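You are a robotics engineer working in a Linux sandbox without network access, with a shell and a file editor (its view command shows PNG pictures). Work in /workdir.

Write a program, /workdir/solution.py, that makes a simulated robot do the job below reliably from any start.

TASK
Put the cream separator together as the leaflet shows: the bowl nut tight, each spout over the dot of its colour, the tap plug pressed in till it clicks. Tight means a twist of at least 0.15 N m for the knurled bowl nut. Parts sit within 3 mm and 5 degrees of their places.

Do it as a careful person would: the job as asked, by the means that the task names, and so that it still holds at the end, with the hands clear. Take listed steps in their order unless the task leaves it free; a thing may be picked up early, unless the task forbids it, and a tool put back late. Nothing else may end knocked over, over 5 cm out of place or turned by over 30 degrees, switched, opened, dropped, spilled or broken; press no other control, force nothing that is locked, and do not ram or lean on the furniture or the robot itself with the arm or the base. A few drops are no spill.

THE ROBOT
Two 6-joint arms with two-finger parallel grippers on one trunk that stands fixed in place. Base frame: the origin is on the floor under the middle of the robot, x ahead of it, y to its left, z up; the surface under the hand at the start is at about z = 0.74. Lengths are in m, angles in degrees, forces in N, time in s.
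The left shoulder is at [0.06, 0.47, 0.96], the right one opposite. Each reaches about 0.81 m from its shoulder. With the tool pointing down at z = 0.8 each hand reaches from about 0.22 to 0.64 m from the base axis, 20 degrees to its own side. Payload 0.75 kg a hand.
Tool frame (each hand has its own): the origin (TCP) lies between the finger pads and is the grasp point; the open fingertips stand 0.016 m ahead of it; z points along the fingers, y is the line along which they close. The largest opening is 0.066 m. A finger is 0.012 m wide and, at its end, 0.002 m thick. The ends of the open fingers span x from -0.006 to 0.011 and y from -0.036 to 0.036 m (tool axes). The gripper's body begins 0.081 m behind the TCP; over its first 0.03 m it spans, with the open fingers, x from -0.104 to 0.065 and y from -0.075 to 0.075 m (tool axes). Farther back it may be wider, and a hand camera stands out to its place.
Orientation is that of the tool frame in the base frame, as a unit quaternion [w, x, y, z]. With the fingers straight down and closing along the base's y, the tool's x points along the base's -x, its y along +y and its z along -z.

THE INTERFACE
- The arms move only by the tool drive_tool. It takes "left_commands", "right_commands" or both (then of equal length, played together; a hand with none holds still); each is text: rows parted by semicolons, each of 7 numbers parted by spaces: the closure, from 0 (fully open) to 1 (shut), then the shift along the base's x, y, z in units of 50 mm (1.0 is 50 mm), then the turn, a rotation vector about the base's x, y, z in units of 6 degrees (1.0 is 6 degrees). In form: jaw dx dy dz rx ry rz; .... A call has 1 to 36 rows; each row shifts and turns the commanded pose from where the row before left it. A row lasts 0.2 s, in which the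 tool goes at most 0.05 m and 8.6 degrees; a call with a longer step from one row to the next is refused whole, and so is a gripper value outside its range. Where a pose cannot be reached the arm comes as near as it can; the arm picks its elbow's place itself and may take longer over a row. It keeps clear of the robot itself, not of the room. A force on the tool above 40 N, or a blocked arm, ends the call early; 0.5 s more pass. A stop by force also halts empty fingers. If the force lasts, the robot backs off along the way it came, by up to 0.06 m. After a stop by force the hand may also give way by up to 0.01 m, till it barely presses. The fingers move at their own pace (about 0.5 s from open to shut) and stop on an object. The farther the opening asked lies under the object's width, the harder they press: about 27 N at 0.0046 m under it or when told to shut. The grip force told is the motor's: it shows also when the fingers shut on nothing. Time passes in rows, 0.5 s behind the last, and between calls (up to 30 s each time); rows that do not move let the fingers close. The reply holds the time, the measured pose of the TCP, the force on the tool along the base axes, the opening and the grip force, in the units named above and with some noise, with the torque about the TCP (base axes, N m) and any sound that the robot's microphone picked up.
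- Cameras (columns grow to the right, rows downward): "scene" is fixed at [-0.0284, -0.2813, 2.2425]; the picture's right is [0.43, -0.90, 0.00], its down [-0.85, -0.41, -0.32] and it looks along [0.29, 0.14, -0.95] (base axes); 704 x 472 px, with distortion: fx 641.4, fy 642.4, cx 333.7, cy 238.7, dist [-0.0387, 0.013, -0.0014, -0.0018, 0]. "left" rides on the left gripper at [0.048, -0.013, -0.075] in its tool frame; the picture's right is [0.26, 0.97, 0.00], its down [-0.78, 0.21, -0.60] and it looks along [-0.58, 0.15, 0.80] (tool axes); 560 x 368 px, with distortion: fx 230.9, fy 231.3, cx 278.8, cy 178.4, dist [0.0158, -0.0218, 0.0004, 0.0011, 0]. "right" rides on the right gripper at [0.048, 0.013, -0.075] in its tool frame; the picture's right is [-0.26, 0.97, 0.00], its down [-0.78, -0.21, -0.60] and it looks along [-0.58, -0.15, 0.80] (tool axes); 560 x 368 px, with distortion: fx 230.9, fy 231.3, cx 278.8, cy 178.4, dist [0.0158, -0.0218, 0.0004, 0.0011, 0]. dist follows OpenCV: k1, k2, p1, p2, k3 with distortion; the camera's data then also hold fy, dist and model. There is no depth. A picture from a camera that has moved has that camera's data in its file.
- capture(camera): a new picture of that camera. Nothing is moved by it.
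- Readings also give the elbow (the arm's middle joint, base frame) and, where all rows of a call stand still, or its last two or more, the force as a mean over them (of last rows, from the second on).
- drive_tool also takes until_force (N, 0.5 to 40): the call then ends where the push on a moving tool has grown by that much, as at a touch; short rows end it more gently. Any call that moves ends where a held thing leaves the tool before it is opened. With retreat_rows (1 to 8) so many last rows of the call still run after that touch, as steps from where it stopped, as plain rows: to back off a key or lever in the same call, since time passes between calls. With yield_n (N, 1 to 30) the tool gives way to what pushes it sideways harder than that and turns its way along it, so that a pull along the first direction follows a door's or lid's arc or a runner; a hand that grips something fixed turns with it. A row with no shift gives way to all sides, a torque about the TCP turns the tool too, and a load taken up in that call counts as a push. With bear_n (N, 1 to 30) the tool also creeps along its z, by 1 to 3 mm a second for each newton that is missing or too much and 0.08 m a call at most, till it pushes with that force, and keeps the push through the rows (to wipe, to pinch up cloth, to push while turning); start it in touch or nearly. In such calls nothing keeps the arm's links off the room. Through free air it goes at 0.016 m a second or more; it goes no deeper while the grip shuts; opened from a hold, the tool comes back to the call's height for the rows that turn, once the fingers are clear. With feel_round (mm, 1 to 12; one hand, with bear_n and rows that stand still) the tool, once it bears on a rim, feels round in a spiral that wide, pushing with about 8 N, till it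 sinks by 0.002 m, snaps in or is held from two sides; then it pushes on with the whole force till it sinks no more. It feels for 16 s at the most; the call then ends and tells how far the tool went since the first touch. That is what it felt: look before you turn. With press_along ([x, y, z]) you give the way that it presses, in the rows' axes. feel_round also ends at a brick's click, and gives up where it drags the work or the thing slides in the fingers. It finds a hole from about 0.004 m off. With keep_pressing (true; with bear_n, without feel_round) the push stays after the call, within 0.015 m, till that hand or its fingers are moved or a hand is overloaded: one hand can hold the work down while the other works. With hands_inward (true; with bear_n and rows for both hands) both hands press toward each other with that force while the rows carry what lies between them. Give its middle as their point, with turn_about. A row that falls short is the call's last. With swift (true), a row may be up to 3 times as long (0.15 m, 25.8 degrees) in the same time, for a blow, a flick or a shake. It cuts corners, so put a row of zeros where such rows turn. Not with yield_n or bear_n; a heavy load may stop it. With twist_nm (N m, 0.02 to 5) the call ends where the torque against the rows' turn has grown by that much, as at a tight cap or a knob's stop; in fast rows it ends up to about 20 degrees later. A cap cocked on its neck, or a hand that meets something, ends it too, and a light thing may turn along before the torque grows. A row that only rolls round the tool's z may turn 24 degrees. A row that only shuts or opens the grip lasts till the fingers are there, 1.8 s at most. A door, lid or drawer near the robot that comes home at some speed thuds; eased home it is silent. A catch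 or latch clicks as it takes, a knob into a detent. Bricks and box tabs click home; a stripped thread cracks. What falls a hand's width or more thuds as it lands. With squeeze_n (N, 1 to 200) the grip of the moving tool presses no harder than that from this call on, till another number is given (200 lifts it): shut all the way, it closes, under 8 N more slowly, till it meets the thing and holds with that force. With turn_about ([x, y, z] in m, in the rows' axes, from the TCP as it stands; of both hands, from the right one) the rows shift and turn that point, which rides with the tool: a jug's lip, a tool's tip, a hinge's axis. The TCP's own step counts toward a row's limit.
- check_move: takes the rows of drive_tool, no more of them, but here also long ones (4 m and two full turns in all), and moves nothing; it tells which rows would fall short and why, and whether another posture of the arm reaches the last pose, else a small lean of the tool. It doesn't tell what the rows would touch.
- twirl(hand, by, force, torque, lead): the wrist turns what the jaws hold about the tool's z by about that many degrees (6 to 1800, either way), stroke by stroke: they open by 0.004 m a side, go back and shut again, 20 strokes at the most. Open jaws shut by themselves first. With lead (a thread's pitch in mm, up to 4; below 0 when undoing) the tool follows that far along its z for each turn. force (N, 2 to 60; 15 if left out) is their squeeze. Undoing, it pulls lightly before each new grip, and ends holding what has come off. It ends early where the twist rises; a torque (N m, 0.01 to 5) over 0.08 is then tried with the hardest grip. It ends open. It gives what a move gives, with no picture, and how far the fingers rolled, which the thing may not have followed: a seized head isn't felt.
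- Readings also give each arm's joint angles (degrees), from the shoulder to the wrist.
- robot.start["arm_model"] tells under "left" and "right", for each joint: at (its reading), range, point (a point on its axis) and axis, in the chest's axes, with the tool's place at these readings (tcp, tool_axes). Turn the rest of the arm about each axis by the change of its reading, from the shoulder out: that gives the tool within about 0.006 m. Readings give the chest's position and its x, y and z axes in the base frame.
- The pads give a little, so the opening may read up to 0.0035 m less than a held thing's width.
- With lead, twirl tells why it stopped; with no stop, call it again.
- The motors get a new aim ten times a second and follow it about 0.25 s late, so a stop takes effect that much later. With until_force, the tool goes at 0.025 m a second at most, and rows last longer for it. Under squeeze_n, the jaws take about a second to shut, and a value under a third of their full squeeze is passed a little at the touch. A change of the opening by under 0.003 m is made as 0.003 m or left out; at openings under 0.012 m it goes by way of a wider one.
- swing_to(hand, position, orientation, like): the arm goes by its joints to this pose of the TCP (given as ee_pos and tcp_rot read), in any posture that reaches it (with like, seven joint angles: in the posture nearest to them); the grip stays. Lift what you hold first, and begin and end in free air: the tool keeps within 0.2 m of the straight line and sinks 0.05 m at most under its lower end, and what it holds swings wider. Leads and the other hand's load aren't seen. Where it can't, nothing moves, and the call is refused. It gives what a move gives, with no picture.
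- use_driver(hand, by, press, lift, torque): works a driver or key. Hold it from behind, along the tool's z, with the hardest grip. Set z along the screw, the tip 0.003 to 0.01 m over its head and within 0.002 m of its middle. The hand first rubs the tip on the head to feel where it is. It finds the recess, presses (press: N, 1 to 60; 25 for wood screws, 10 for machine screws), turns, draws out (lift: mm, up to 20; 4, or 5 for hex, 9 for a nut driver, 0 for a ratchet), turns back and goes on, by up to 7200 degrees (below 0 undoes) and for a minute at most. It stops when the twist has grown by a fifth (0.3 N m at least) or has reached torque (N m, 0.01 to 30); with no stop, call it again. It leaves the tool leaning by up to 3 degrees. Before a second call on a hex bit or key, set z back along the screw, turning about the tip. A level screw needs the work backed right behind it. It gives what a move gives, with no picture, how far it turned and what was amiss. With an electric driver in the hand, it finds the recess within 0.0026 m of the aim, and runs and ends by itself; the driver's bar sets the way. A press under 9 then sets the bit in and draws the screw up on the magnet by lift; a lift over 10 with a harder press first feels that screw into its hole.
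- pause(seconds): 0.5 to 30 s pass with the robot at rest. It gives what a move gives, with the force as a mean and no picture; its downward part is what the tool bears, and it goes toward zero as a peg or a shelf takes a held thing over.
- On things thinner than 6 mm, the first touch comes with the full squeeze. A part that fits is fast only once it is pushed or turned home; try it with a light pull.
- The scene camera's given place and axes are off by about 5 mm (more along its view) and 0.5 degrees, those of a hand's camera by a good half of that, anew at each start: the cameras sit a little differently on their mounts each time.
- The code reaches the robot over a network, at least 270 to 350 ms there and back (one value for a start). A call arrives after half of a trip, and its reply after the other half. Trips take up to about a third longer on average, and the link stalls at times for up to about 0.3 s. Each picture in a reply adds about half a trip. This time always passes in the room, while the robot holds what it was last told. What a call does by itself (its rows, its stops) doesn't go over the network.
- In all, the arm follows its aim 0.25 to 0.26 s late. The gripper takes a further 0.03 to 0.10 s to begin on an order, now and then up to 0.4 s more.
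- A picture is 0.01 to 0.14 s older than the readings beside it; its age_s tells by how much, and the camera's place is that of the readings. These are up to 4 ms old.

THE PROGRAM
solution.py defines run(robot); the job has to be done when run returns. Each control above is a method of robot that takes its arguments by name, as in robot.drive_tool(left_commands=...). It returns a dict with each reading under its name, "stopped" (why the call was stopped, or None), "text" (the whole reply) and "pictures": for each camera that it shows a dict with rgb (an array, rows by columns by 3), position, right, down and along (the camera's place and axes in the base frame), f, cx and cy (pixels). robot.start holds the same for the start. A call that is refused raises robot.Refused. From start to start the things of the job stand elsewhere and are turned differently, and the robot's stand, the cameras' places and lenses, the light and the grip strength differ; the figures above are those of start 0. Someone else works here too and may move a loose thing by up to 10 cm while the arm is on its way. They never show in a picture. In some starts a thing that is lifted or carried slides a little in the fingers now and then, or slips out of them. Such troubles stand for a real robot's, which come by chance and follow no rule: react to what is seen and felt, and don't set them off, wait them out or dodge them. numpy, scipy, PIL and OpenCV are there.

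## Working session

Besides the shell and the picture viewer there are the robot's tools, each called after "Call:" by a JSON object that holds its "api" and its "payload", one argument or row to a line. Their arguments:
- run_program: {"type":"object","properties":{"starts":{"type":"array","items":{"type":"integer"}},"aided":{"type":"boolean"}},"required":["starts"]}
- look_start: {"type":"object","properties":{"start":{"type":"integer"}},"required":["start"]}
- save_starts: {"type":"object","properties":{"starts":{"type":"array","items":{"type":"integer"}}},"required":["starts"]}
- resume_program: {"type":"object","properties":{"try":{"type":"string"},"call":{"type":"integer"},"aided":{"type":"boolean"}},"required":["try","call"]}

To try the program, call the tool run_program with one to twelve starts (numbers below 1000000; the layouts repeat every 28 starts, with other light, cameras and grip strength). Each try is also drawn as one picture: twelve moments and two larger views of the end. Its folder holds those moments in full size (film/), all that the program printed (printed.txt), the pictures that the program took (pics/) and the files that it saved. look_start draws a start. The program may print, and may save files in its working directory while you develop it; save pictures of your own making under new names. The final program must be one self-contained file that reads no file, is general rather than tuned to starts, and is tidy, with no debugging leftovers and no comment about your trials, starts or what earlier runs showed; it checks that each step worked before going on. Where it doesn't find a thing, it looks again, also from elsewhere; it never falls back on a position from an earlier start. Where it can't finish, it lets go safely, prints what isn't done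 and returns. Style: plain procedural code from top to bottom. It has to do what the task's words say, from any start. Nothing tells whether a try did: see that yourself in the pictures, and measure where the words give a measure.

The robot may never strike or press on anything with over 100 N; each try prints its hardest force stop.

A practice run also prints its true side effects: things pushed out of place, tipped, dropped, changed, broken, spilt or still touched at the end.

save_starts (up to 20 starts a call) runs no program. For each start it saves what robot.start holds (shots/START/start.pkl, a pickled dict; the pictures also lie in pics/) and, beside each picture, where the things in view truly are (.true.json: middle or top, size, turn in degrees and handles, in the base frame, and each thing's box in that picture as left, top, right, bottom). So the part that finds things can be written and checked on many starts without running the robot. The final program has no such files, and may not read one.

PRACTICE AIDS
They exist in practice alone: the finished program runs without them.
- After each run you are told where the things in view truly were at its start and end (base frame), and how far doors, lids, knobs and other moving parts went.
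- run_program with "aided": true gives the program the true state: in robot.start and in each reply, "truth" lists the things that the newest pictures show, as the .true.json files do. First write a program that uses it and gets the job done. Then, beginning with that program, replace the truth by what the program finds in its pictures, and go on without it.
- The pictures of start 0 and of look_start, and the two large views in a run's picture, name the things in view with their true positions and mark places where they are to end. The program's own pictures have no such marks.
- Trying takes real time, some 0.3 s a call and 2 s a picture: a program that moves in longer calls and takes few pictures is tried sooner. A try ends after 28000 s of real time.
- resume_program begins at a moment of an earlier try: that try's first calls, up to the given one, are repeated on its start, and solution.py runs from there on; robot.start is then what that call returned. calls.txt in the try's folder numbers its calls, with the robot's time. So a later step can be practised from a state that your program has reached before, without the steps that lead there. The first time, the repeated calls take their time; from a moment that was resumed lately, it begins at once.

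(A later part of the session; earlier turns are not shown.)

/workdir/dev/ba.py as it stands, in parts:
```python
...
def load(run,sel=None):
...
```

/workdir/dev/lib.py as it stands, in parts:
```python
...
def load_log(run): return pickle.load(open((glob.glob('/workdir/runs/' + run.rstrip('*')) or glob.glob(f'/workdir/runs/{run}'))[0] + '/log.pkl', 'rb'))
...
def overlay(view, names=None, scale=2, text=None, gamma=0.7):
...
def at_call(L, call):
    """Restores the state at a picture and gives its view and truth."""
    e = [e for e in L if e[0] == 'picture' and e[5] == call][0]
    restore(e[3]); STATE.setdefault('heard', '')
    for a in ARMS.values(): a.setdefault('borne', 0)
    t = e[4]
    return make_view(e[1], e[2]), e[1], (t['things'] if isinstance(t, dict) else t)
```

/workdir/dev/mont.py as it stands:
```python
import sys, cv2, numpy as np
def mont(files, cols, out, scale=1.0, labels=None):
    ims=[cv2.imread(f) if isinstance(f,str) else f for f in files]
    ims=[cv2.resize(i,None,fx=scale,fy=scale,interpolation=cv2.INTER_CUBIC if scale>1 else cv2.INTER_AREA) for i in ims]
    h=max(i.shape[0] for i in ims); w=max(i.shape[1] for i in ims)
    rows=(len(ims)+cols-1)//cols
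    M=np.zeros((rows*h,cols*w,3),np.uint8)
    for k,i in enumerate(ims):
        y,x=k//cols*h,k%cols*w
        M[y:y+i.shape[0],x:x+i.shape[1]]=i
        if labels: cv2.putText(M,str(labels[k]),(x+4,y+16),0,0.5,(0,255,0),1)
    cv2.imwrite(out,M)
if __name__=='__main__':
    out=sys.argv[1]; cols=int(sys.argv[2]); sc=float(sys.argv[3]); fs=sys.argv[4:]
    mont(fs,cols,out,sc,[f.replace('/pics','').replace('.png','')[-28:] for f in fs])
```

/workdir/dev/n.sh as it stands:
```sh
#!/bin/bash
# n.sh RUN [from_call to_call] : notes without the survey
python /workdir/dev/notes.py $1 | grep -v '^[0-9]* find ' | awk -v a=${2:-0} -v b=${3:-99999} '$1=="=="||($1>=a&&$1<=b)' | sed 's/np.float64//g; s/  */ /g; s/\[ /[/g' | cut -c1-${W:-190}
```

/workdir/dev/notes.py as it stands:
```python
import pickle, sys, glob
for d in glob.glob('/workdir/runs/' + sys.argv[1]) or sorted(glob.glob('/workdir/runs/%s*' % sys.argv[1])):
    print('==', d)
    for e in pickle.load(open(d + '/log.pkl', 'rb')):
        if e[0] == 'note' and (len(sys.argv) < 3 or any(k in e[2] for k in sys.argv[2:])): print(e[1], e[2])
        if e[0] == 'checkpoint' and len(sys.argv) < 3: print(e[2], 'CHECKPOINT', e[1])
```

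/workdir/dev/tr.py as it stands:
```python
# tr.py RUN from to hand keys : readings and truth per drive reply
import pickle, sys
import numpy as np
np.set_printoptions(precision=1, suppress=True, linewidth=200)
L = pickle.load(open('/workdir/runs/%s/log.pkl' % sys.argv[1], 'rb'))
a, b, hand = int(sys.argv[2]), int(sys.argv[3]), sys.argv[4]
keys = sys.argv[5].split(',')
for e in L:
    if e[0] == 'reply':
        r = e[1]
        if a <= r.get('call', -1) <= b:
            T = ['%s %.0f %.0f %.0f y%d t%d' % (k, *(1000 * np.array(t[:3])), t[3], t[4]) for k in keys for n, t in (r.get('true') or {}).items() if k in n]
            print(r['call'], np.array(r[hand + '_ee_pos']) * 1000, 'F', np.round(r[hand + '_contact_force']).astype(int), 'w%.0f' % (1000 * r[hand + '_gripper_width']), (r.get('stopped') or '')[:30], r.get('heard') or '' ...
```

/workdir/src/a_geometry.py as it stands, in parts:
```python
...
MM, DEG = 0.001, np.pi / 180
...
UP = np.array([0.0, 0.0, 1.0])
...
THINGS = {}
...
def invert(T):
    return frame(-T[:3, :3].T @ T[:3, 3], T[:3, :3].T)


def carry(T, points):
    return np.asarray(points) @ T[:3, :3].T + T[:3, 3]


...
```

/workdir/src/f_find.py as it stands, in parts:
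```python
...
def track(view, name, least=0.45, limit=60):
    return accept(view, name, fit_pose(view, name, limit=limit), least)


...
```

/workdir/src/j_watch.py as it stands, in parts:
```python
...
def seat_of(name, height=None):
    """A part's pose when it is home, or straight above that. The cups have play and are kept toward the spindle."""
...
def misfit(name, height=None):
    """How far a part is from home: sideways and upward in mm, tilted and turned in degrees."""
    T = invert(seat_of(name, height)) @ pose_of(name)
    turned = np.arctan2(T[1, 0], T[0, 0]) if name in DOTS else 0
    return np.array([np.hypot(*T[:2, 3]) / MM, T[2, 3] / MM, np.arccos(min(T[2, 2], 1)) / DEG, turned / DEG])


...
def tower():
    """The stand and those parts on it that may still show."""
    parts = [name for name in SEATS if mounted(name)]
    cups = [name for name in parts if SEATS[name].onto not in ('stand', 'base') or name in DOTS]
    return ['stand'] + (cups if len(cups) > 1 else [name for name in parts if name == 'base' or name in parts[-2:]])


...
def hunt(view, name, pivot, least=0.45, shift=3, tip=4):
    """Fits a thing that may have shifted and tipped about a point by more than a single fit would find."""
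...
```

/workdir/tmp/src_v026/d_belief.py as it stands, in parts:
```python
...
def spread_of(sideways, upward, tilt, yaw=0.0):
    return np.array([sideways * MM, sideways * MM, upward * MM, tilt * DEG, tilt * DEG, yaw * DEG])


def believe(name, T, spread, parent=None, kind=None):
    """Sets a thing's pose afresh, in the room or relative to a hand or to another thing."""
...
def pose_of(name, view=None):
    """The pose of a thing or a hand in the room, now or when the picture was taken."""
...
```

```bash
cd /workdir; cat src/e_*
```

```text
# ---------------------------------------------------------------- seeing

BINS = 8


def given_camera(picture):
    u, _, v = np.linalg.svd(np.array([picture['right'], picture['down'], picture['along']], float).T)
    return frame(picture['position'], u @ v)


def project(view, points):
    """Pixels of points that are given in the camera's frame."""
    xy = points[..., :2] / np.maximum(points[..., 2:], 0.003)
    x, y = xy[..., 0], xy[..., 1]
    k1, k2, p1, p2 = view['dist'][:4]
    r2 = np.minimum(x * x + y * y, 2.5)
    radial = 1 + k1 * r2 + k2 * r2 * r2
    bent = np.stack([x * radial + 2 * p1 * x * y + p2 * (r2 + 2 * x * x), y * radial + p1 * (r2 + 2 * y * y) + 2 * p2 * x * y], -1)
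    return bent * view['focal'] + view['centre']


def edge_pixels(view, T, points, tangents):
    at = project(view, carry(T, points))
    along = project(view, carry(T, points + 1e-4 * tangents)) - at
    along /= np.linalg.norm(along, axis=1, keepdims=True) + 1e-12
    return at, np.c_[-along[:, 1], along[:, 0]]


def pixel_values(image, at):
    """Values at whole pixels, zero outside the picture."""
    columns, rows = np.rint(at).astype(int).T
    inside = (columns >= 0) & (rows >= 0) & (columns < image.shape[1]) & (rows < image.shape[0])
    return (image[rows * inside, columns * inside].T * inside).T


def clear_of_fingers(view):
    clear = np.zeros(view['size'], np.uint8)
    clear[5:-5, 5:-5] = 1
    tool = invert(camera_mount(view['hand']))
    for side in (1, -1):
        for hull in FINGER_HULLS:
            corners = project(view, carry(tool, (hull + [0, view['width'] / 2, 0]) * [1, side, 1]))
            cv2.fillConvexPoly(clear, cv2.convexHull(np.rint(corners).astype(np.int32)), 0)
    return cv2.erode(clear, np.ones((7, 7)))


def blank_view(hand, q, width=OPENING):
    """A view without a picture, to tell what would show from there."""
    view = dict(ARMS[hand]['lens'], q=q, width=width)
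    other = other_hand(hand)
    view.update(clear=clear_of_fingers(view), other_hand=(tool_pose(other), hand_balls(ARMS[other]['width'])))
    return view


def make_view(hand, picture):
    q = inverse(hand, given_camera(picture) @ invert(ARMS[hand]['mount']))
    if q is not None:
        ARMS[hand]['q'] = q
    for side, arm in ARMS.items():
        let_wander(side, arm['q'])
    image = cv2.GaussianBlur(16 * np.sqrt(picture['rgb'].astype(np.float32) + 8), (0, 0), 0.7)
    return dict(blank_view(hand, ARMS[hand]['q'], ARMS[hand]['width']), rgb=picture['rgb'], image=image)


def photograph(hand):
    reply = STATE['robot'].capture(camera=hand)
    picture = reply['pictures'][hand]
    record_picture(hand, picture, reply.get('truth'))  #dbg
    return make_view(hand, picture)


def edge_maps(view):
    """For each direction of an edge's normal, how much more edge lies at a pixel than round about."""
    if 'maps' not in view:
        gx, gy = (cv2.Sobel(view['image'], cv2.CV_32F, *order, scale=1 / 8) for order in ((1, 0), (0, 1)))
        cosine, sine = (gx * gx - gy * gy).mean(2), 2 * (gx * gy).mean(2)
        size = np.hypot(cosine, sine) + 1e-6
        strength = size / (size + 9) * view['clear']
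        view['maps'] = []
        for angle in np.arange(BINS, dtype=np.float32) * 2 * np.pi / BINS:
            response = strength * np.maximum((cosine * np.cos(angle) + sine * np.sin(angle)) / size, 0) ** 2
            view['maps'].append(cv2.GaussianBlur(response, (0, 0), 0.8) - 0.8 * cv2.GaussianBlur(response, (0, 0), 4))
    return view['maps']


def hidden(points, eye, outline):
    """Which points have a solid of revolution between them and the eye, all in that solid's frame."""
    rays = eye - points
    length = np.linalg.norm(rays, axis=1, keepdims=True)
    (x, y, z), (u, v, w) = points.T[..., None], (rays / length).T[..., None]
    (r0, z0), (r1, z1) = outline[:-1].T, outline[1:].T
    flat = np.abs(z1 - z0) < 1e-6
    slope = (r1 - r0) / np.where(flat, 1, z1 - z0)
    radius = r0 + slope * (z - z0)
    a, b, c = u * u + v * v - (slope * w) ** 2, x * u + y * v - radius * slope * w, x * x + y * y - radius ** 2
    with np.errstate(all='ignore'):
        t = (z0 - z) / w
        reach = np.hypot(x + t * u, y + t * v)
        hit = flat & (t > 1e-4) & (t < length) & ((reach - r0) * (reach - r1) <= 0)
        root = np.sqrt(b * b - a * c)
        for t in ((-b - root) / a, (-b + root) / a):
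            part = (z + t * w - z0) / (z1 - z0)
            hit |= ~flat & (t > 1e-4) & (t < length) & (part >= 0) & (part <= 1)
    return hit.any(1)


def body_edges(solid, eye, spacing):
    """Points on a solid's corner circles and flanks, their tangents and the way out of the solid."""
    outline = solid['outline']
    sides = np.diff(outline, axis=0)
    outward = sides[:, ::-1] * [1, -1] / np.linalg.norm(sides, axis=1, keepdims=True)
    rows = []
    for corner, below, above in zip(outline, np.r_[[[0, -1]], outward], np.r_[outward, outward[-1:]]):
        count = max(10, int(2 * np.pi * corner[0] / spacing)) if corner[0] > 0 else 0
        angles = np.arange(count) * 2 * np.pi / max(count, 1)
        if solid['rounded']:
            to_eye = np.c_[eye[0] * np.cos(angles) + eye[1] * np.sin(angles), np.full(count, eye[2])] - corner
            angles = angles[(to_eye @ below) * (to_eye @ above) < 0]
        rows.append(np.c_[angles, np.tile(np.r_[corner, below + above, 1, 0, 0], (len(angles), 1))])
    for corner, side, way in zip(outline, sides, outward):
        if abs(side[1]) > 3 * MM:
            cosine = (corner[0] + side[0] / side[1] * (eye[2] - corner[1])) / np.hypot(eye[0], eye[1])
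            count = max(1, int(np.hypot(*side) / spacing)) if abs(cosine) < 0.97 else 0
            for sign in (1, -1):
                angle = np.arctan2(eye[1], eye[0]) + sign * np.arccos(np.clip(cosine, -1, 1))
                along = corner + side * ((np.arange(count) + 0.5) / max(count, 1))[:, None]
                rows.append(np.c_[np.full(count, angle), along, np.tile(np.r_[way, 0, side / np.hypot(*side)], (count, 1))])
    angle, r, z, out_r, out_z, round_, along_r, along_z = np.concatenate(rows).T
    c, s = np.cos(angle), np.sin(angle)
    return np.c_[r * c, r * s, z], np.c_[along_r * c - round_ * s, along_r * s + round_ * c, along_z], np.c_[out_r * c, out_r * s, out_z]


def blocked(kind, T, points):
    """Which points, in the camera's frame, lie behind a thing of this kind at the pose T."""
    out = np.zeros(len(points), bool)
    for solid in SHAPES[kind]:
        back = invert(T @ solid['place'])
        out |= hidden(carry(back, points), back[:3, 3], solid['outline'])
    return out


def visible_edges(view, kind, T, pitch=4.0, solids=None):
    """Edge points and tangents, in its own frame, that a thing at the pose T turns to the camera."""
    found = []
    for solid in SHAPES[kind][:solids]:
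        eye = invert(T @ solid['place'])[:3, 3]
        spacing = pitch * np.linalg.norm(eye - solid['outline'][:, 1].mean() * UP) / view['focal'][0]
        points, tangents, outward = body_edges(solid, eye, spacing * (0.6 if solid['rounded'] else 1))
        R = solid['place'][:3, :3]
        found.append(np.c_[carry(solid['place'], points), tangents @ R.T, outward @ R.T])
    points, tangents, outward = np.hsplit(np.concatenate(found), 3)
    seen = ~blocked(kind, T, carry(T, points + 0.2 * MM * outward))
    return points[seen], tangents[seen]


def behind_box(back, half, points):
    """Which points, in the camera's frame, have a box before them."""
    rays = points @ back[:3, :3].T + 1e-9
    crossings = np.array([(-half - back[:3, 3]) / rays, (half - back[:3, 3]) / rays])
    enter, leave = crossings.min(0).max(1), crossings.max(0).min(1)
    return (0 < enter) & (enter < np.minimum(leave, 0.99))


def uncovered(view, name, points):
    """Which points, in the camera's frame, are in the picture and hidden by no hand and no other thing."""
    free = (pixel_values(view['clear'], project(view, points)) > 0) & (points[:, 2] > 0.02)
    room = invert(camera_pose(view))
    T, balls = view['other_hand']
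    centres, lengths = carry(room @ T, balls[:, :3]), np.linalg.norm(points, axis=1, keepdims=True)
    along = points / lengths @ centres.T
    free &= ~(((centres ** 2).sum(1) - along ** 2 < balls[:, 3] ** 2) & (along > 0) & (along < lengths)).any(1)
    for back, half in fixtures():
        free &= ~behind_box(back @ invert(room), half, points)
    for other, thing in THINGS.items():
        if other != name and not thing['lost'] and free.any():
            T = room @ pose_of(other, view)
            rays = points[free]
            nearest = rays * np.clip(rays @ T[:3, 3] / (rays * rays).sum(1), 0, 1)[:, None]
            near = np.flatnonzero(free)[np.linalg.norm(nearest - T[:3, 3], axis=1) < REACH[thing['kind']]]
            if len(near):
                free[near] = ~blocked(thing['kind'], T, points[near] * (1 - 1.5 * MM / lengths[near]))
    return free


REACH = {kind: max(np.linalg.norm(solid['place'][:3, 3]) + np.hypot(*solid['outline'].T).max() for solid in solids)
         for kind, solids in SHAPES.items()}


def sum_over_shifts(images, at, reach):
    """For each shift of the points by up to reach pixels, the sum of each one's image at its place."""
    total = np.zeros((2 * reach + 1, 2 * reach + 1), np.float32)
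    for image, (column, row) in zip(images, np.rint(at).astype(int) - reach):
        patch = image[max(row, 0):max(row + 2 * reach + 1, 0), max(column, 0):max(column + 2 * reach + 1, 0)]
        total[max(-row, 0):max(-row, 0) + patch.shape[0], max(-column, 0):max(-column, 0) + patch.shape[1]] += patch
    return total


def direction_bins(normals):
    return np.rint(np.arctan2(normals[:, 1], normals[:, 0]) / np.pi * BINS).astype(int) % BINS


def match_scores(view, at, normals, reach):
    maps = edge_maps(view)
    seen = sum_over_shifts([view['clear']] * len(at), at, reach)
    return sum_over_shifts([maps[k] for k in direction_bins(normals)], at, reach) / np.maximum(seen, 0.7 * len(at))


def nearest_edges(view, at, normals, reach):
    """How far along each normal the likeliest edge lies, and its strength (zero where there is none)."""
    steps = np.arange(-reach - 1, reach + 1.01, 0.5)
    lanes = []
    for aside in (-1.2, 0, 1.2):
        grid = ((at + aside * normals[:, ::-1] * [1, -1])[:, None] + steps[:, None] * normals[:, None]).astype(np.float32)
        lanes.append(cv2.remap(view['image'], grid[..., 0], grid[..., 1], cv2.INTER_CUBIC, borderMode=cv2.BORDER_REPLICATE))
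    section = sum(lanes) / 3
    slope = np.linalg.norm(section[:, 2:] - section[:, :-2], axis=2) / np.sqrt(3)
    inner = slope[:, 1:-1]
    merit = (inner >= slope[:, :-2]) * (inner > slope[:, 2:]) * (inner > 2) * np.sqrt(inner) * np.exp(-(steps[2:-2] / reach) ** 2)
    rows, best = np.arange(len(at)), merit.argmax(1)
    before, peak, after = slope[rows, best], slope[rows, best + 1], slope[rows, best + 2]
    offset = steps[best + 2] + 0.25 * (before - after) / np.minimum(before - 2 * peak + after, -1e-6)
    return offset, peak * (merit.max(1) > 0)


def pixel_rates(view, T, points, normals):
    """How a nudge of the pose T moves each point along its normal in the picture."""
    P = carry(T, points)
    scaled = normals * view['focal'] / P[:, 2:]
    rate = np.c_[scaled, -(scaled * P[:, :2]).sum(1) / P[:, 2]]
    return np.c_[rate, np.cross(P - T[:3, 3], rate)]


def pull_to_edges(view, fit, points, targets, normals, weights, tolerance):
    """Moves the fitted pose so that the points meet their targets, as far as its prior lets it."""
    weights = weights * 25 / (25 + weights.sum()) / 0.3 ** 2
    for _ in range(3):
        misses = ((targets - project(view, carry(fit['T'], points))) * normals).sum(1)
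        J = pixel_rates(view, fit['T'], points, normals)
        weighted = J.T * weights / (1 + (misses / tolerance) ** 2)
        H, away = weighted @ J, difference(fit['T'], fit['prior'])
        balance = np.linalg.solve(np.eye(6) + H @ fit['C'], weighted @ misses + H @ away)
        fit.update(T=nudged(fit['T'], fit['C'] @ balance - away), information=H, pull=balance, surprise=balance @ fit['C'] @ balance)


def coarse_match(view, fit, points, tangents, limit):
    """Slides and scales the edges over the picture as far as the pose is in doubt."""
    at, normals = edge_pixels(view, fit['T'], points, tangents)
    middle, centre = at.mean(0), points.mean(0)
    radial = (at - middle) / np.maximum(np.linalg.norm(at - middle, axis=1, keepdims=True), 1e-6)
    slide = pixel_rates(view, fit['T'], np.array([centre, centre]), np.eye(2))
    slide = slide @ fit['C'] @ slide.T + np.eye(2)
    size = np.linalg.norm(at - middle, axis=1).mean()
    grow = pixel_rates(view, fit['T'], points, radial).mean(0) - pixel_rates(view, fit['T'], centre[None], radial.mean(0)[None])[0]
    steps = min(int(2.5 * np.sqrt(grow @ fit['C'] @ grow) / 1.5), 4)
    reach = int(min(3.5 * np.sqrt(slide.diagonal().max()), limit))
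    shifts = np.stack(np.meshgrid(*[np.arange(-reach, reach + 1)] * 2), -1)
    unlikely = 0.004 * ((shifts @ np.linalg.inv(slide)) * shifts).sum(2)
    best = None
    for step in range(-steps, steps + 1):
        scaled = middle + (at - middle) * (1 + 1.5 * step / size)
        scores = match_scores(view, scaled, normals, reach) - unlikely
        if best is None or scores.max() > best[0]:
            best = scores.max(), scaled + shifts.reshape(-1, 2)[scores.argmax()]
    pull_to_edges(view, fit, np.r_[points, points], np.r_[best[1], best[1]], np.repeat(np.eye(2), len(at), 0), np.full(2 * len(at), 0.01), 1e3)


def swing_pipe(view, name, fit):
    """Turns a fitted spout about its axis, as far as that is in doubt, to where its pipe shows best."""
    T, solid = fit['T'], SHAPES[name][1]
    points, tangents = visible_edges(view, name, T, 3.0)
    outside = np.hypot(points[:, 0], points[:, 1]) > 0.06
    points, tangents = points[outside], tangents[outside]
    if len(points) < 10 or uncovered(view, name, carry(T, points)).sum() < 10:
        return
    doubt = max(np.sqrt(T[:3, 2] @ fit['C'][3:, 3:] @ T[:3, 2]), 0.5 * DEG)
    core, maps = carry(solid['place'], np.outer(np.arange(64, 116, 4) * MM, UP)), np.array(edge_maps(view)).transpose(1, 2, 0)
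    best = -np.inf, T
    for yaw in np.arange(-3.5 * doubt, 3.5 * doubt, 0.4 * DEG):
        swung = T @ frame(R=about_z(yaw))
        at, normals = edge_pixels(view, swung, points, tangents)
        edges = pixel_values(maps, at)[np.arange(len(at)), direction_bins(normals)].mean()
        colour = pixel_values(tint_map(view, TINT[name]), project(view, carry(swung, core))).mean()
        best = max(best, (edges + 0.2 * colour - 0.002 * (yaw / doubt) ** 2, swung), key=lambda trial: trial[0])
    fit['T'] = best[1]


def fit_pose(view, name, edges=None, limit=60):
    """Fits a thing to the picture near where it is believed to be; None if too little of it shows."""
    T, A = predict(view, name)
    fit = {'T': T, 'prior': T, 'C': A @ STATE['P'] @ A.T}
    for reach in (None, 3, 2, 1.5):
        if reach == 2 and name in DOTS:
            swing_pipe(view, name, fit)
        if edges is not None:
            points, tangents = edges
        elif reach in (None, 3) or reach == 2 and name in DOTS:
            points, tangents = visible_edges(view, THINGS[name]['kind'], fit['T'])
            free = uncovered(view, name, carry(fit['T'], points))
            points, tangents, fit['shown'] = points[free], tangents[free], free.mean() if len(free) else 0
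        if len(points) < 12:
            return None
        if reach is None:
            coarse_match(view, fit, points, tangents, limit)
            continue
        at, normals = edge_pixels(view, fit['T'], points, tangents)
        offsets, strength = nearest_edges(view, at, normals, reach)
        pull_to_edges(view, fit, points, at + offsets[:, None] * normals, normals, np.minimum(strength / 8, 1), 0.15 * reach + 0.2)
    at, normals = edge_pixels(view, fit['T'], points, tangents)
    offsets, strength = nearest_edges(view, at, normals, 1.5)
    matches = np.minimum(strength / 5, 1) * np.exp(-(offsets / 0.9) ** 2)
    fit.update(quality=matches.mean(), count=len(points), outlying=matches[np.hypot(points[:, 0], points[:, 1]) > 0.065])
    fit['drawn'] = at, matches  #dbg
    return fit


def finger_edges(width):
    points, tangents = [], []
    for side in (1, -1):
        corners = (FINGER_EDGE + [0, width / 2, 0]) * [1, side, 1]
        for a, b, parts in zip(corners, corners[1:], (np.linspace(0.2, 0.95, 24), np.linspace(0.25, 0.75, 8), np.linspace(0.05, 0.8, 24))):
            points += [a + part * (b - a) for part in parts]
            tangents += [(b - a) / np.linalg.norm(b - a)] * len(parts)
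    return np.array(points), np.array(tangents)


def calibrate_mount(view):
    """Finds how the camera sits on the hand from the outline of the open fingers."""
    view['clear'] = np.ones_like(view['clear'])
    fit = fit_pose(view, view['hand'], finger_edges(view['width']))
    view.pop('maps', None)
    if fit['quality'] > 0.7:
        absorb(view, view['hand'], dict(fit, information=4 * fit['information']))
    view['clear'] = clear_of_fingers(view)
    record('mount', view['hand'], fit['quality'])  #dbg
    return fit['quality'] > 0.7


def start_up(robot):
    STATE.update(robot=robot, P=np.zeros((0, 0)), rack=[], leaflet=[], heard='')
    THINGS.clear()
    for hand in SIDE:
        ARMS[hand] = {'jaw': 0.0, 'way': np.zeros(6), 'errors': np.zeros(len(ARM_SPREAD)), 'slot': new_slot(ARM_SPREAD)}
    take_readings(robot.start)
    for hand, arm in ARMS.items():
        arm['aim'] = arm['q'] + lead(hand, arm['q'], arm['way'])
        arm['seen_at'] = arm['q']
        picture = robot.start['pictures'][hand]
        arm['mount'] = invert(forward(hand, arm['q'])) @ given_camera(picture)
        arm['lens'] = {'hand': hand, 'size': picture['rgb'].shape[:2], 'dist': picture['dist'],
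                       'focal': np.array([picture['f'], picture['fy']]), 'centre': np.array([picture['cx'], picture['cy']])}
    for hand in SIDE:
        calibrate_mount(make_view(hand, robot.start['pictures'][hand]))


def surface_points(kind, T):
    """Points on the side of a thing that faces the camera, in the camera's frame."""
    solid = SHAPES[kind][0]
    outline, eye = solid['outline'], invert(T)[:3, 3]
    angles = np.arange(12) * np.pi / 6
    points = []
    for corner, side in zip(outline, np.diff(outline, axis=0)):
        length = np.hypot(*side)
        count = max(1, round(length / (0.3 * outline[:, 0].max())))
        for r, z in corner + side * ((np.arange(count) + 0.5) / count)[:, None]:
            outward = np.c_[np.cos(angles) * side[1], np.sin(angles) * side[1], np.full(12, -side[0])] / length
            ring = np.c_[r * np.cos(angles), r * np.sin(angles), np.full(12, z)] + 0.2 * MM * outward
            facing = ((eye - ring) * outward).sum(1) / np.linalg.norm(eye - ring, axis=1)
            points.append(ring[facing * length * r > 0.02 * outline[:, 0].max() ** 2])
    points = carry(T, np.concatenate(points))
    return points[~blocked(kind, T, points)]
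```

```bash
cd /workdir; sed -n '/^def track(/,/^def /p;/^def accept(/,/^def /p;/^def track_neighbours(/,/^def /p;/^def loose_spread(/,/^def /p;/^def lying_plug(/,/^def /p;/^def footprint(/,/^def /p' src/f_find.py | head -90; cat dev/xmain.py; ls runs | tail -26; cat > dev/t50.py <<'E'
# true plug tilt vs estimate when on tank
import sys, glob, pickle, numpy as np
for d in sorted(glob.glob('/workdir/runs/02[67]_*')):
    try: L = pickle.load(open(d + '/log.pkl', 'rb'))
    except Exception: continue
    seq = []
    for e in L:
        if e[0] == 'reply':
            t = (e[1].get('true') or {})
            if 'tap plug' in t and 'milk tank' in t and t['tap plug'][2] < 0.97 and t['tap plug'][2] > 0.95:
                p, k = t['tap plug'], t['milk tank']
                s = '(%.0f %.0f z%.0f t%d)' % (1000 * (p[0] - k[0]), 1000 * (p[1] - k[1]), 1000 * (p[2] - k[2]), p[4])
                if not seq or seq[-1] != s: seq.append(s)
    print(d.split('/')[-1], ' '.join(seq)[:260])
E
python dev/t50.py
```

```text
def accept(view, name, fit, least):
    """Takes a fit into the filter if it is a good one."""
    good = fit is not None and (fit['shown'] > 0.25 or fit['count'] > 60) and fit['quality'] > least and fit['surprise'] < 30
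    record('fit', name, fit and {k: v for k, v in fit.items()}, good)  #dbg
    if good:
        absorb(view, name, fit)
    return fit if good else None


def track(view, name, least=0.45, limit=60):
def track(view, name, least=0.45, limit=60):
    return accept(view, name, fit_pose(view, name, limit=limit), least)


def track_neighbours(view, skip=None):
def track_neighbours(view, skip=None):
    """Sharpens the arm's calibration on the things round about, and notes those that are plainly gone."""
    camera = camera_pose(view)[:3, 3]
    distances = {name: np.linalg.norm(pose_of(name, view)[:3, 3] - camera) for name, thing in THINGS.items()
                 if not thing['lost'] and thing['parent'] is None and name != skip}
    for name in sorted(distances, key=distances.get):
        fit = fit_pose(view, name) if distances[name] < 0.3 else None
        if fit and not accept(view, name, fit, 0.55) and name != 'stand':
            THINGS[name]['lost'] = fit['shown'] > 0.8 and fit['count'] > 40 and fit['quality'] < 0.26
            if THINGS[name]['lost']: note('gone', name, fit['quality'])  #dbg


def upright_candidates(view, kind, level):
def lying_plug(centre, yaw):
    """The plug's pose as it rests there with its head toward the yaw: its weight as low as the ground lets it be."""
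    along, radius = np.array([[0, 8, 16, 26, 36, 46, 56, 64, 70, 76, 81], [4.4, 4.4, 7.6, 5, 5, 5, 5, 11.7, 11.7, 11.7, 11.7]]) * MM
    lowest = ground(centre + np.outer(along - 41 * MM, about_z(yaw)[:, 0])) + radius
    slopes = np.arange(-0.1, 0.3, 0.005)
    heights = (lowest - np.outer(slopes, along - 55 * MM)).max(1)
    slope = slopes[heights.argmin()]
    R = about_z(yaw) @ about_y(np.pi / 2 - slope)
    return frame(np.r_[centre[:2], heights.min() - 14 * MM * slope] - 41 * MM * R[:, 2], R)


def table_maps(views, grid, wanted):
def footprint(name):
    """Where a thing's middle is, and how far round that nothing else can stand."""
    kind = THINGS[name]['kind']
    if kind == 'plug':
        return carry(pose_of(name), 41 * MM * UP), 8 * MM
    return pose_of(name)[:3, 3], SHAPES[kind][0]['outline'][:, 0].max()


def crowded(name):
def loose_spread(kind, sideways, disturbed=False):
    """How far a thing may be from where it is supposed to stand."""
    if kind == 'plug':
        return spread_of(sideways, 0.7, 1.2, 8)
    yaw = 3 if kind in DOTS else 0
    return spread_of(sideways, 4, 4, yaw) if disturbed else spread_of(sideways, 0.5 if kind in RACK_LEVEL else 0.2, 0.3, yaw)


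def likeness(view, name, limit):
def run(robot):
    robot = Counted(robot)
    try:
        if RESUME:
            load_checkpoint(robot, *RESUME)
        else:
            start_up(robot)
            survey()
            checkpoint('survey')
        for name in list(SEATS):
            if name not in PARTS: del SEATS[name]
        todo = list(steps())
        if RESUME and RESUME[1] != 'survey':
            todo = todo[int(RESUME[1].split()[0]) + 1:]
        first = len(list(steps())) - len(todo)
        for index, (aim, step, names) in enumerate(todo, first):
            persist(step, names, [n for _, _, ns in list(steps())[:index] for n in ns])
            note('DONE', aim, truth_of(*TRUTH.get(names[0], names)) if names else '')
            checkpoint('%d %s' % (index, aim))
            save_log()
    except Exception as e:
        import traceback; note('CRASH', traceback.format_exc()); print('CRASH', repr(e))
    try:
        free_hands(); park('right'); park('left')
    except Exception as e:
        import traceback; note('CRASH', traceback.format_exc()); print('CRASH', repr(e))
    save_log()
TRUTH = {'blue spout': ['skim'], 'yellow spout': ['spout'], 'chamber': ['chamber', 'spout'], 'tank': ['tank', 'spout'], 'plug': ['plug', 'tank'], 'top disc': ['brass']}
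024_start22
024_start6
025_start12
025_start20
025_start27
025_start3
025_start5
025_start8
026_start14
026_start18
026_start2
026_start20
026_start27
026_start8
027_start28
027_start32
027_start33
027_start36
027_start38
027_start41
027_start46
027_start51
027_start52
027_start53
027_start54
027_start55
026_start14 
026_start18 
026_start2 
026_start20 
026_start27 
026_start8 
027_start28 
027_start32 
027_start33 
027_start36 (-1 0 z14 t1) (-1 0 z13 t0)
027_start38 (-1 -1 z16 t2) (0 0 z13 t0) (0 0 z13 t1) (-1 0 z13 t2) (-2 0 z12 t3) (0 0 z13 t1) (0 0 z12 t0)
027_start41 (-17 -235 z11 t129) (0 0 z16 t1) (0 0 z13 t0) (0 -1 z13 t1) (-1 -1 z13 t3) (-1 -1 z12 t3) (-1 -2 z12 t4) (-2 -2 z12 t4) (-2 -1 z12 t4) (-2 -2 z12 t4) (-1 -2 z12 t4) (-2 -2 z13 t4) (0 0 z12 t0)
027_start46 (0 2 z18 t2) (0 0 z13 t0) (0 0 z13 t1) (0 1 z13 t2) (-1 1 z12 t2) (0 0 z12 t0)
027_start51 (1 1 z14 t2) (0 0 z13 t0) (-1 0 z13 t2) (-2 0 z12 t3) (0 0 z13 t1) (0 0 z12 t0)
027_start52 
027_start53 
027_start54 (-1 0 z17 t0) (0 0 z13 t0) (0 0 z13 t1) (-1 0 z13 t2) (0 -1 z12 t1) (0 0 z12 t0)
027_start55 (-1 0 z16 t1) (0 0 z13 t0) (-1 2 z13 t3) (-2 2 z14 t5) (-2 1 z14 t5) (-2 2 z16 t6) (-2 2 z17 t7) (-1 2 z17 t7) (-2 3 z18 t8) (-1 3 z18 t8) (1 2 z13 t4) (2 3 z13 t5) (1 3 z13 t4) (1 2 z13 t4) (0 4 z34 t14) (0 5 z41 t19)
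```

```bash
cd /workdir; for s in 55 41 38 46 51 54 36; do dev/n.sh 027_start$s | grep -B2 -A1 'press with' | head -4; done
```

```text
442 CHECKPOINT 13 fit the plug
443 inspect l plug 0.71 [None, None, 0.82, 0.6, None, 0.68] [1.7 -0.3 7.5 0. ]
443 press with right 0.59 20.00
448 press 5 [-2.2 -1.4 -2.8] [-3.5, -3.5, -3.0] None 
438 CHECKPOINT 13 fit the plug
439 inspect l plug 0.81 [None, None, 0.9, 0.87, None, 0.77] [1. 1.2 1.2 0. ]
439 press with right 0.97 30.00
444 press 5 [-2. -0.1 -1. ] [5.7, 5.9, 7.4] None 
448 CHECKPOINT 13 fit the plug
449 inspect l plug 0.58 [None, None, 0.79, None, None, 0.57] [1.5 -0.3 2.5 0. ]
449 press with right 0.69 20.00
455 press 5 [-3.1 -0.1 -1.7] [-1.8, -2.4, -0.4] None 
399 post left 5 7
401 inspect l plug 0.72 [None, None, 0.87, None, None, 0.74] [2. 0. 1.2 0. ]
401 press with left 0.71 20.00
407 press 5 [-1.2 1.4 -0.4] [-5.1, 5.4, -5.1] None 
512 CHECKPOINT 13 fit the plug
513 inspect l plug 0.66 [None, None, 0.86, None, None, 0.7] [0.7 0.4 4.3 0. ]
513 press with right 1.21 30.00
518 press 5 [-2.6 -0.3 -1.5] [-1.2, -2.7, 0.9] None 
457 CHECKPOINT 13 fit the plug
458 inspect l plug 0.75 [None, None, 0.89, None, None, 0.81] [0.6 0. 2.3 0. ]
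458 press with right 1.24 30.00
464 press 5 [-2. -0.5 -1.7] [-1.8, -1.4, 0.8] None 
547 CHECKPOINT 13 fit the plug
548 inspect l plug 0.75 [None, None, 0.87, None, None, 0.77] [0.4 0.3 4.2 0. ]
548 press with right 0.75 20.00
553 press 5 [-0.9 -0.5 -0.4] [-2.2, -1.1, 0.1] None 
```

```bash
cd /workdir; cat > dev/t51.py <<'E'
exec(open('/workdir/dev/lib.py').read())
ims = []
for s in (55, 41, 38, 46, 51, 54, 36):
    L = load_log('027_start%d' % s)
    c0 = [e[1] for e in L if e[0] == 'note' and e[2].startswith('press with')][0]
    call = [e[5] for e in L if e[0] == 'picture' and e[5] > c0][0]
    view, hand, truth = at_call(L, call)
    old = misfit('plug')
    [track(view, n) for n in tower() if n != 'plug']
    believe('plug', invert(pose_of('stand')) @ seat_of('plug'), spread_of(0.8, 1, 1.5), 'stand')
    fit = track(view, 'plug') or hunt(view, 'plug', THINGS['plug']['T'][:3, 3], 0.45, 2, 3)
    head = carry(pose_of('plug'), 0.082 * UP)
    print(s, call, hand, old.round(1), fit and (round(fit['quality'], 2), fit['count'], round(fit['shown'], 2)), misfit('plug').round(1), ((head - carry(seat_of('plug'), 0.082 * UP)) / MM).round(1))
    ims.append(overlay(view, ['plug', 'tank'], 1))
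ims.append(np.zeros_like(ims[0]))
cv2.imwrite('/workdir/tmp/m.png', np.vstack([np.hstack(ims[i:i + 2]) for i in range(0, 8, 2)]))
E
OMP_NUM_THREADS=1 python dev/t51.py
```

```text
55 445 right [ 1.7 -0.3  7.5  0. ] (np.float64(0.71), 83, np.float64(0.83)) [ 0.6 -0.7  0.6  0. ] [-0.2 -0.3 -0.7]
41 441 right [1.  1.2 1.2 0. ] (np.float64(0.71), 67, np.float64(0.62)) [ 0.2 -1.9  0.3  0. ] [ 0.6 -0.  -1.9]
38 452 right [ 1.5 -0.3  2.5  0. ] (np.float64(0.67), 94, np.float64(0.96)) [ 1.  -0.9  0.7  0. ] [ 0.1 -0.1 -0.9]
46 404 left [2.  0.  1.2 0. ] (np.float64(0.64), 97, np.float64(0.95)) [ 1.2 -0.7  0.8  0. ] [-0.2 -0.1 -0.7]
51 515 right [0.7 0.4 4.3 0. ] (np.float64(0.77), 68, np.float64(0.61)) [ 0.1 -1.1  0.2  0. ] [-0.2 -0.2 -1.1]
54 461 right [0.6 0.  2.3 0. ] (np.float64(0.68), 82, np.float64(0.75)) [ 0.9 -0.4  0.9  0. ] [-0.4 -0.2 -0.4]
36 550 right [0.4 0.3 4.2 0. ] (np.float64(0.68), 85, np.float64(0.89)) [ 0.8 -1.2  0.6  0. ] [ 0.2 -0.3 -1.2]
```

View /workdir/tmp/m.png

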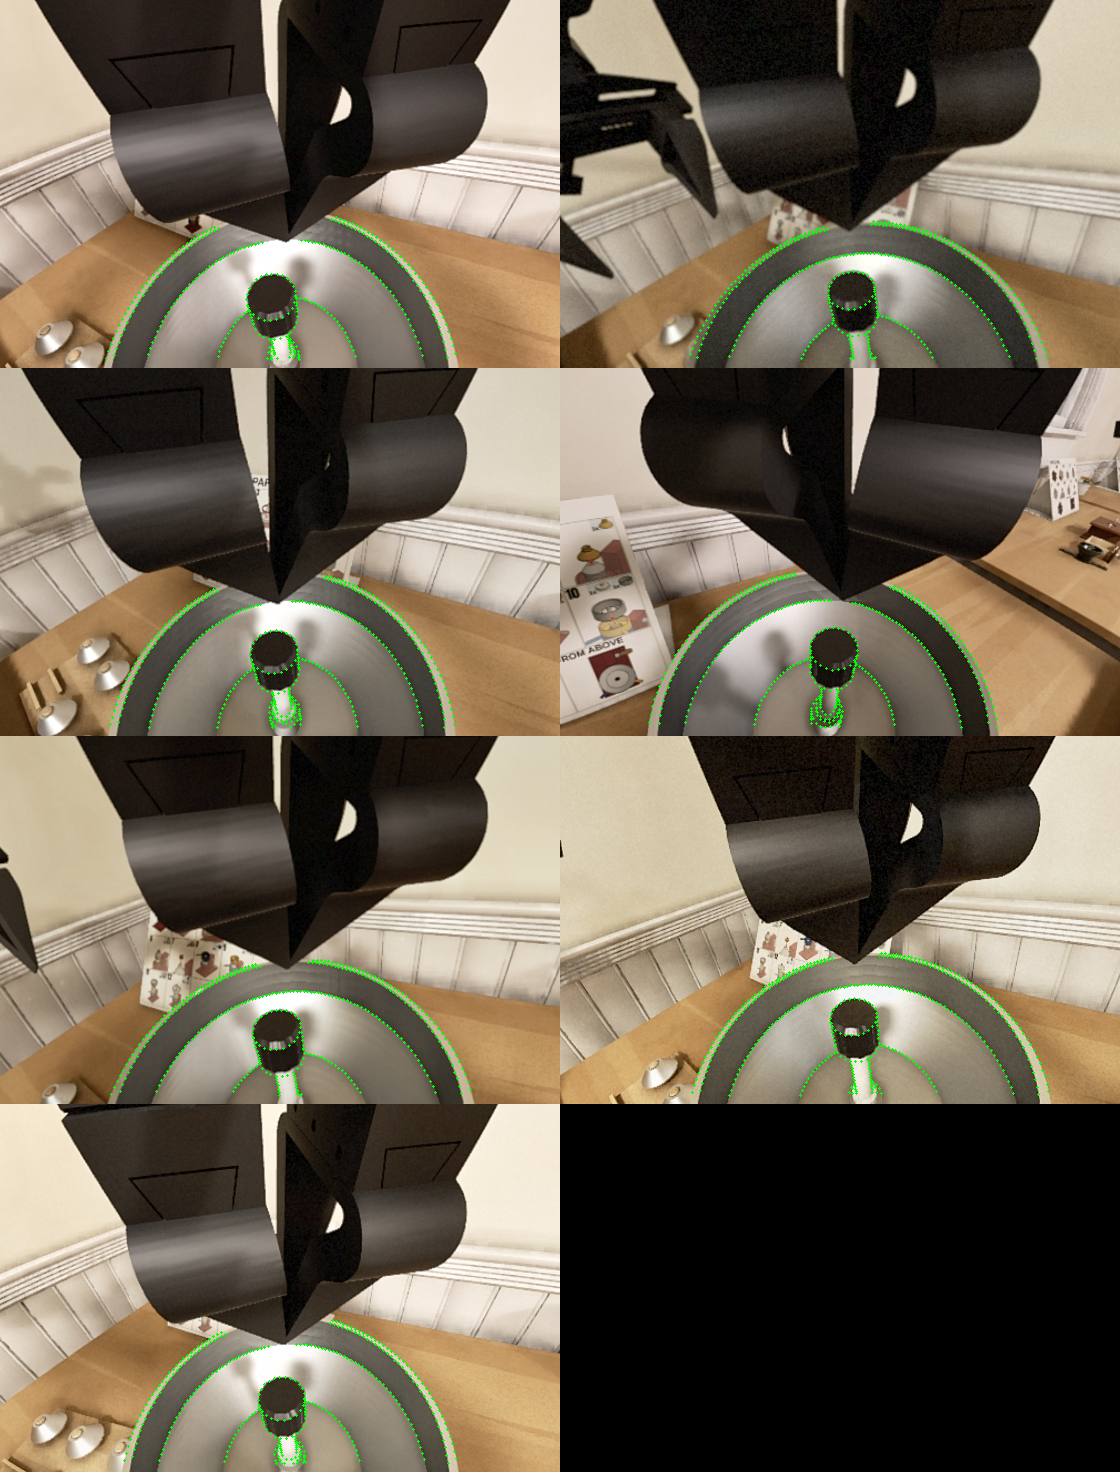

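```bash
cd /workdir; W=150 dev/n.sh 027_start36 0 110 | head -60; python dev/tr.py 027_start36 40 100 left 'bowl base' | awk -F'|' '{print substr($1,1,4) $2}' | uniq -f1 | head -50 | tr '\n' ';'
```

```text
== /workdir/runs/027_start36
26 leaflet 0.30 [252.8 401.6 0. ]
26 dots -1.00 3.57
26 leaflet 0.30 [249.5 403.5 -0.1]
26 plug score 0.84 [335. -215. 749.7] [0.5 0.9 0.1]
26 CHECKPOINT survey
26 plan base right 40 1.34
28 take look base 0.77 [-1.8 0. -0.1 0.1 0.1 -0. ]
30 take look base 0.76 [-0. 0. 0.1 0. 0.1 -0. ]
32 closed [0.9 0.8 0.5] after [0.1 1.1 0.4] width 15.10 30.80
34 sight base 0.78 moved [-0. 0.1 -0.4 -0.5 -0.1 -0.3] [None] w 15.10
36 sight base 0.71 moved [0.1 0.1 -0.1 -0. 0.1 -0. ] [None] w 15.10
36 post left 22 7
38 watch l base 0.67 [0.67] [3.8 38.2 1.1 0. ] [3.3 38.6 1. 0. ]
40 sight base 0.74 moved [0. -0. -0. -0.1 0.1 -0. ] [None] w 15.10
41 watch l base 0.66 [0.7] [0.5 32.5 0.1 0. ] [0.5 32.3 0.1 0. ]
42 down to 20.00 [0.1 0.3 24.2] [-1.0, 0.7, 3.5]
43 watch l base 0.68 [0.72] [0.4 24.2 0.3 0. ] [0.6 24.4 0.5 0. ]
45 watch l base 0.70 [0.72] [1.4 29.7 0.1 0. ] [1.3 29.7 0. 0. ]
46 down to 20.00 [0.3 1.3 24.6] [0.9, 1.4, 4.0]
47 watch l base 0.67 [0.71] [1.3 24.6 0.5 0. ] [1.3 24.4 0.6 0. ]
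49 watch l base 0.71 [0.72] [1.7 28.6 0.1 0. ] [1.7 29.1 0.1 0. ]
50 down to 20.00 [0.7 0.1 24. ] [-1.9, -2.0, 2.2]
51 watch l base 0.68 [0.71] [0.8 24. 0.4 0. ] [0.8 23.9 0.5 0. ]
53 sight base 0.73 moved [0.1 -0.2 -0.2 -0.1 0.4 0. ] [None] w 15.10
54 watch l base 0.65 [0.71] [1.6 29.8 0.3 0. ] [1.5 29.8 0.2 0. ]
55 down to 20.00 [-0.6 0.9 23.6] [0.3, 0.1, 3.5]
56 watch l base 0.66 [0.71] [1. 23.7 0.3 0. ] [1. 23.7 0.5 0. ]
58 watch l base 0.71 [0.72] [1.2 28. 0.1 0. ] [1.2 28.1 0.1 0. ]
59 down to 20.00 [1. -0.1 23.9] [0.5, 1.5, 3.1]
60 watch l base 0.71 [0.74] [1. 23.9 0.5 0. ] [0.9 23.7 0.5 0. ]
62 watch l base 0.73 [0.72] [0.8 28.4 0.2 0. ] [0.9 28.5 0.3 0. ]
63 down to 20.00 [-0.1 0.6 24.3] [0.3, 1.0, 3.8]
64 watch l base 0.66 [0.72] [0.6 24.3 0.4 0. ] [0.6 24.1 0.4 0. ]
66 sight base 0.72 moved [0.1 -0.2 -0.2 -0. 0.3 0. ] [None] w 15.10
67 watch l base 0.67 [0.7] [1.7 29. 0.6 0. ] [1.7 29.3 0.6 0. ]
68 down to 20.00 [0. 0.7 23.9] [0.0, 2.1, 3.5]
69 watch l base 0.71 [0.7] [0.7 23.9 0.5 0. ] [0.9 23.6 0.8 0. ]
71 watch l base 0.66 [0.71] [0.8 28.7 0.4 0. ] [0.9 28.8 0.3 0. ]
72 down to 20.00 [-0.5 0.6 22.9] [0.8, 0.8, 3.4]
73 watch l base 0.67 [0.7] [0.7 22.9 0.2 0. ] [0.7 22.7 0.1 0. ]
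75 watch l base 0.70 [0.71] [1. 28.4 0.1 0. ] [1. 28.5 0.1 0. ]
76 down to 20.00 [-0.6 0.6 24. ] [1.5, 1.3, 4.1]
77 watch l base 0.65 [0.72] [0.8 24. 0.3 0. ] [1. 23.6 0.3 0. ]
79 sight base 0.74 moved [-0.1 -0.3 -0.5 -0.1 0.3 0. ] [None] w 15.10
80 watch l base 0.68 [0.71] [0.7 28.6 0.5 0. ] [0.7 28.8 0.4 0. ]
81 down to 20.00 [-0.1 0.3 23.6] [1.1, 2.3, 3.5]
82 watch l base 0.68 [0.71] [0.3 23.6 0.4 0. ] [0.4 23.3 0.5 0. ]
82 TROUBLE fit_part ('base',) it does not go in 
95 plan base right 40 1.33
97 take look base 0.79 [0.9 -0.4 -0.1 -0. -0.1 0. ]
99 take look base 0.77 [-0. -0. 0.1 -0. 0. -0. ]
103 closed [0.4 -0.3 1.3] after [0.6 0.4 1.6] width 15.10 31.20
105 sight base 0.77 moved [-0.2 0.1 -0.7 -1. -0.3 -0.9] [None] w 15.10
107 sight base 0.71 moved [0.1 0.1 -0.1 -0. 0.1 -0. ] [None] w 15.10
107 post left 22 7
109 watch l base 0.65 [0.68] [1.6 41.6 0.7 0. ] [1.6 41.2 0.8 0. ]
42 [ bowl base 456 -150 852 y150 t0;44 [ bowl base 457 -151 857 y150 t0;46 [ bowl base 456 -150 852 y150 t0;48 [ bowl base 456 -149 856 y150 t0;50 [ bowl base 456 -151 851 y150 t0;52 [ bowl base 457 -152 856 y150 t0;55 [ bowl base 455 -150 851 y150 t0;57 [ bowl base 455 -150 855 y150 t0;59 [ bowl base 456 -151 851 y150 t0;61 [ bowl base 455 -152 855 y150 t0;63 [ bowl base 455 -151 851 y150 t0;65 [ bowl base 455 -150 856 y150 t0;68 [ bowl base 456 -150 850 y150 t1;70 [ bowl base 456 -151 856 y150 t0;72 [ bowl base 455 -151 850 y150 t0;74 [ bowl base 456 -152 855 y150 t0;76 [ bowl base 455 -151 851 y150 t0;78 [ bowl base 455 -150 855 y150 t0;81 [ bowl base 455 -151 850 y150 t0;85 [ bowl base 455 -151 849 y150 t0;86 [ bowl base 454 -151 849 y150 t0;87 [ bowl base 455 -151 872 y150 t1;88 [ bowl base 456 -150 874 y150 t1;89 [ ;100  ;
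```

```bash
cd /workdir; W=150 dev/n.sh 027_start36 109 125 | head -14; python dev/tr.py 027_start36 108 125 left 'bowl base' | awk -F'|' '{print substr($1,1,4) $2}' | uniq -f1 | head -50 | tr '\n' ';'; echo; cat > dev/t52.py <<'E'
# true base offset at first contact, and whether it went in
import sys, glob, pickle, numpy as np
for d in sorted(glob.glob('/workdir/runs/027_*')):
    L = pickle.load(open(d + '/log.pkl', 'rb'))
    T = {e[1]['call']: e[1]['true'].get('bowl base') for e in L if e[0] == 'reply' and e[1].get('true')}
    done = [e[1] for e in L if e[0] == 'note' and e[2].startswith('DONE fit the base')][0]
    end = [T[c] for c in sorted(T) if c <= done and T[c]][-1]
    out = []
    for e in L:
        if e[0] == 'note' and e[1] < done and e[2].startswith('down to 20') and T.get(e[1]):
            t = T[e[1]]; est = e[2].split('[')[1].split(']')[0].split()
            out.append('%.0f,%.0f,%.0f(%s,%s)' % (1000 * (t[0] - end[0]), 1000 * (t[1] - end[1]), 1000 * (t[2] - end[2]), est[0], est[1]))
    print(d[-2:], ' '.join(out))
E
python dev/t52.py
```

```text
== /workdir/runs/027_start36
109 watch l base 0.65 [0.68] [1.6 41.6 0.7 0. ] [1.6 41.2 0.8 0. ]
111 sight base 0.74 moved [0. -0. -0.1 -0.1 0.1 -0.1] [None] w 15.10
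112 watch l base 0.66 [0.71] [0.8 31.8 0.3 0. ] [0.8 32. 0.3 0. ]
113 down to 20.00 [-0.2 0. 20.4] [0.0, -0.5, 1.9]
114 down to 11.25 [-0.1 0.4 14.2] [0.9, 2.0, 3.7]
115 watch l base 0.72 [0.71] [0.4 14.2 0.5 0. ] [0.5 14. 0.1 0. ]
117 watch l base 0.69 [0.71] [0.7 27.8 0.1 0. ] [0.9 28.1 0. 0. ]
118 down to 20.00 [0.2 0.1 22.7] [0.3, 2.1, 4.7]
119 watch l base 0.67 [0.73] [0.3 22.7 0.2 0. ] [0.2 22.8 0.3 0. ]
121 watch l base 0.67 [0.72] [0.1 27.8 0.1 0. ] [0.2 27.7 0.2 0. ]
122 down to 20.00 [-0.4 1.4 23. ] [-1.1, 0.1, 4.2]
123 watch l base 0.68 [0.72] [1.4 23. 0.3 0. ] [1.8 22.9 0.4 0. ]
125 sight base 0.72 moved [0.1 -0.2 -0.2 -0. 0.3 0. ] [None] w 15.10
108  bowl base 454 -151 868 y150 t1;110  bowl base 455 -151 860 y149 t0;113  bowl base 455 -150 847 y150 t0;114  bowl base 455 -151 841 y150 t0;116  bowl base 456 -150 855 y150 t0;118  bowl base 456 -151 850 y150 t0;120  bowl base 456 -151 855 y150 t0;122  bowl base 455 -149 850 y150 t0;124  bowl base 455 -151 855 y150 t0;
28 1,0,22(0.7,-1.5)
32 0,0,18(-0.2,-0.2)
33 1,2,22(0.1,0.6) 0,1,21(-0.2,-0.4)
36 1,0,24(0.1,0.3) 1,0,24(0.3,1.3) 1,-1,23(0.7,0.1) 0,0,23(-0.6,0.9) 1,-1,23(1.,-0.1) 0,-1,23(-0.1,0.6) 1,0,22(0.,0.7) 0,-1,22(-0.5,0.6) 0,-1,23(-0.6,0.6) 0,-1,22(-0.1,0.3) 0,0,19(-0.2,0.) 1,-1,22(0.2,0.1) 0,1,22(-0.4,1.4) 1,-1,22(0.2,0.1) 1,0,22(0.4,0.5) 1,0,22(0.1,0.8) 0,-1,22(-0.8,0.1) 1,-2,22(-0.3,-0.6) 1,-1,23(0.7,-0.4) 0,0,21(-0.5,0.9)
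38 0,1,21(0.3,0.6)
41 0,0,21(0.3,-0.8)
46 0,0,20(-0.9,-0.4)
51 0,-1,13(0.,0.5)
52 1,-1,22(-0.1,-0.8)
53 -1,1,21(-0.6,0.3) -1,1,19(-0.5,-0.5)
54 0,0,21(-0.2,-0.7)
55 0,-1,22(-0.2,-0.)
```

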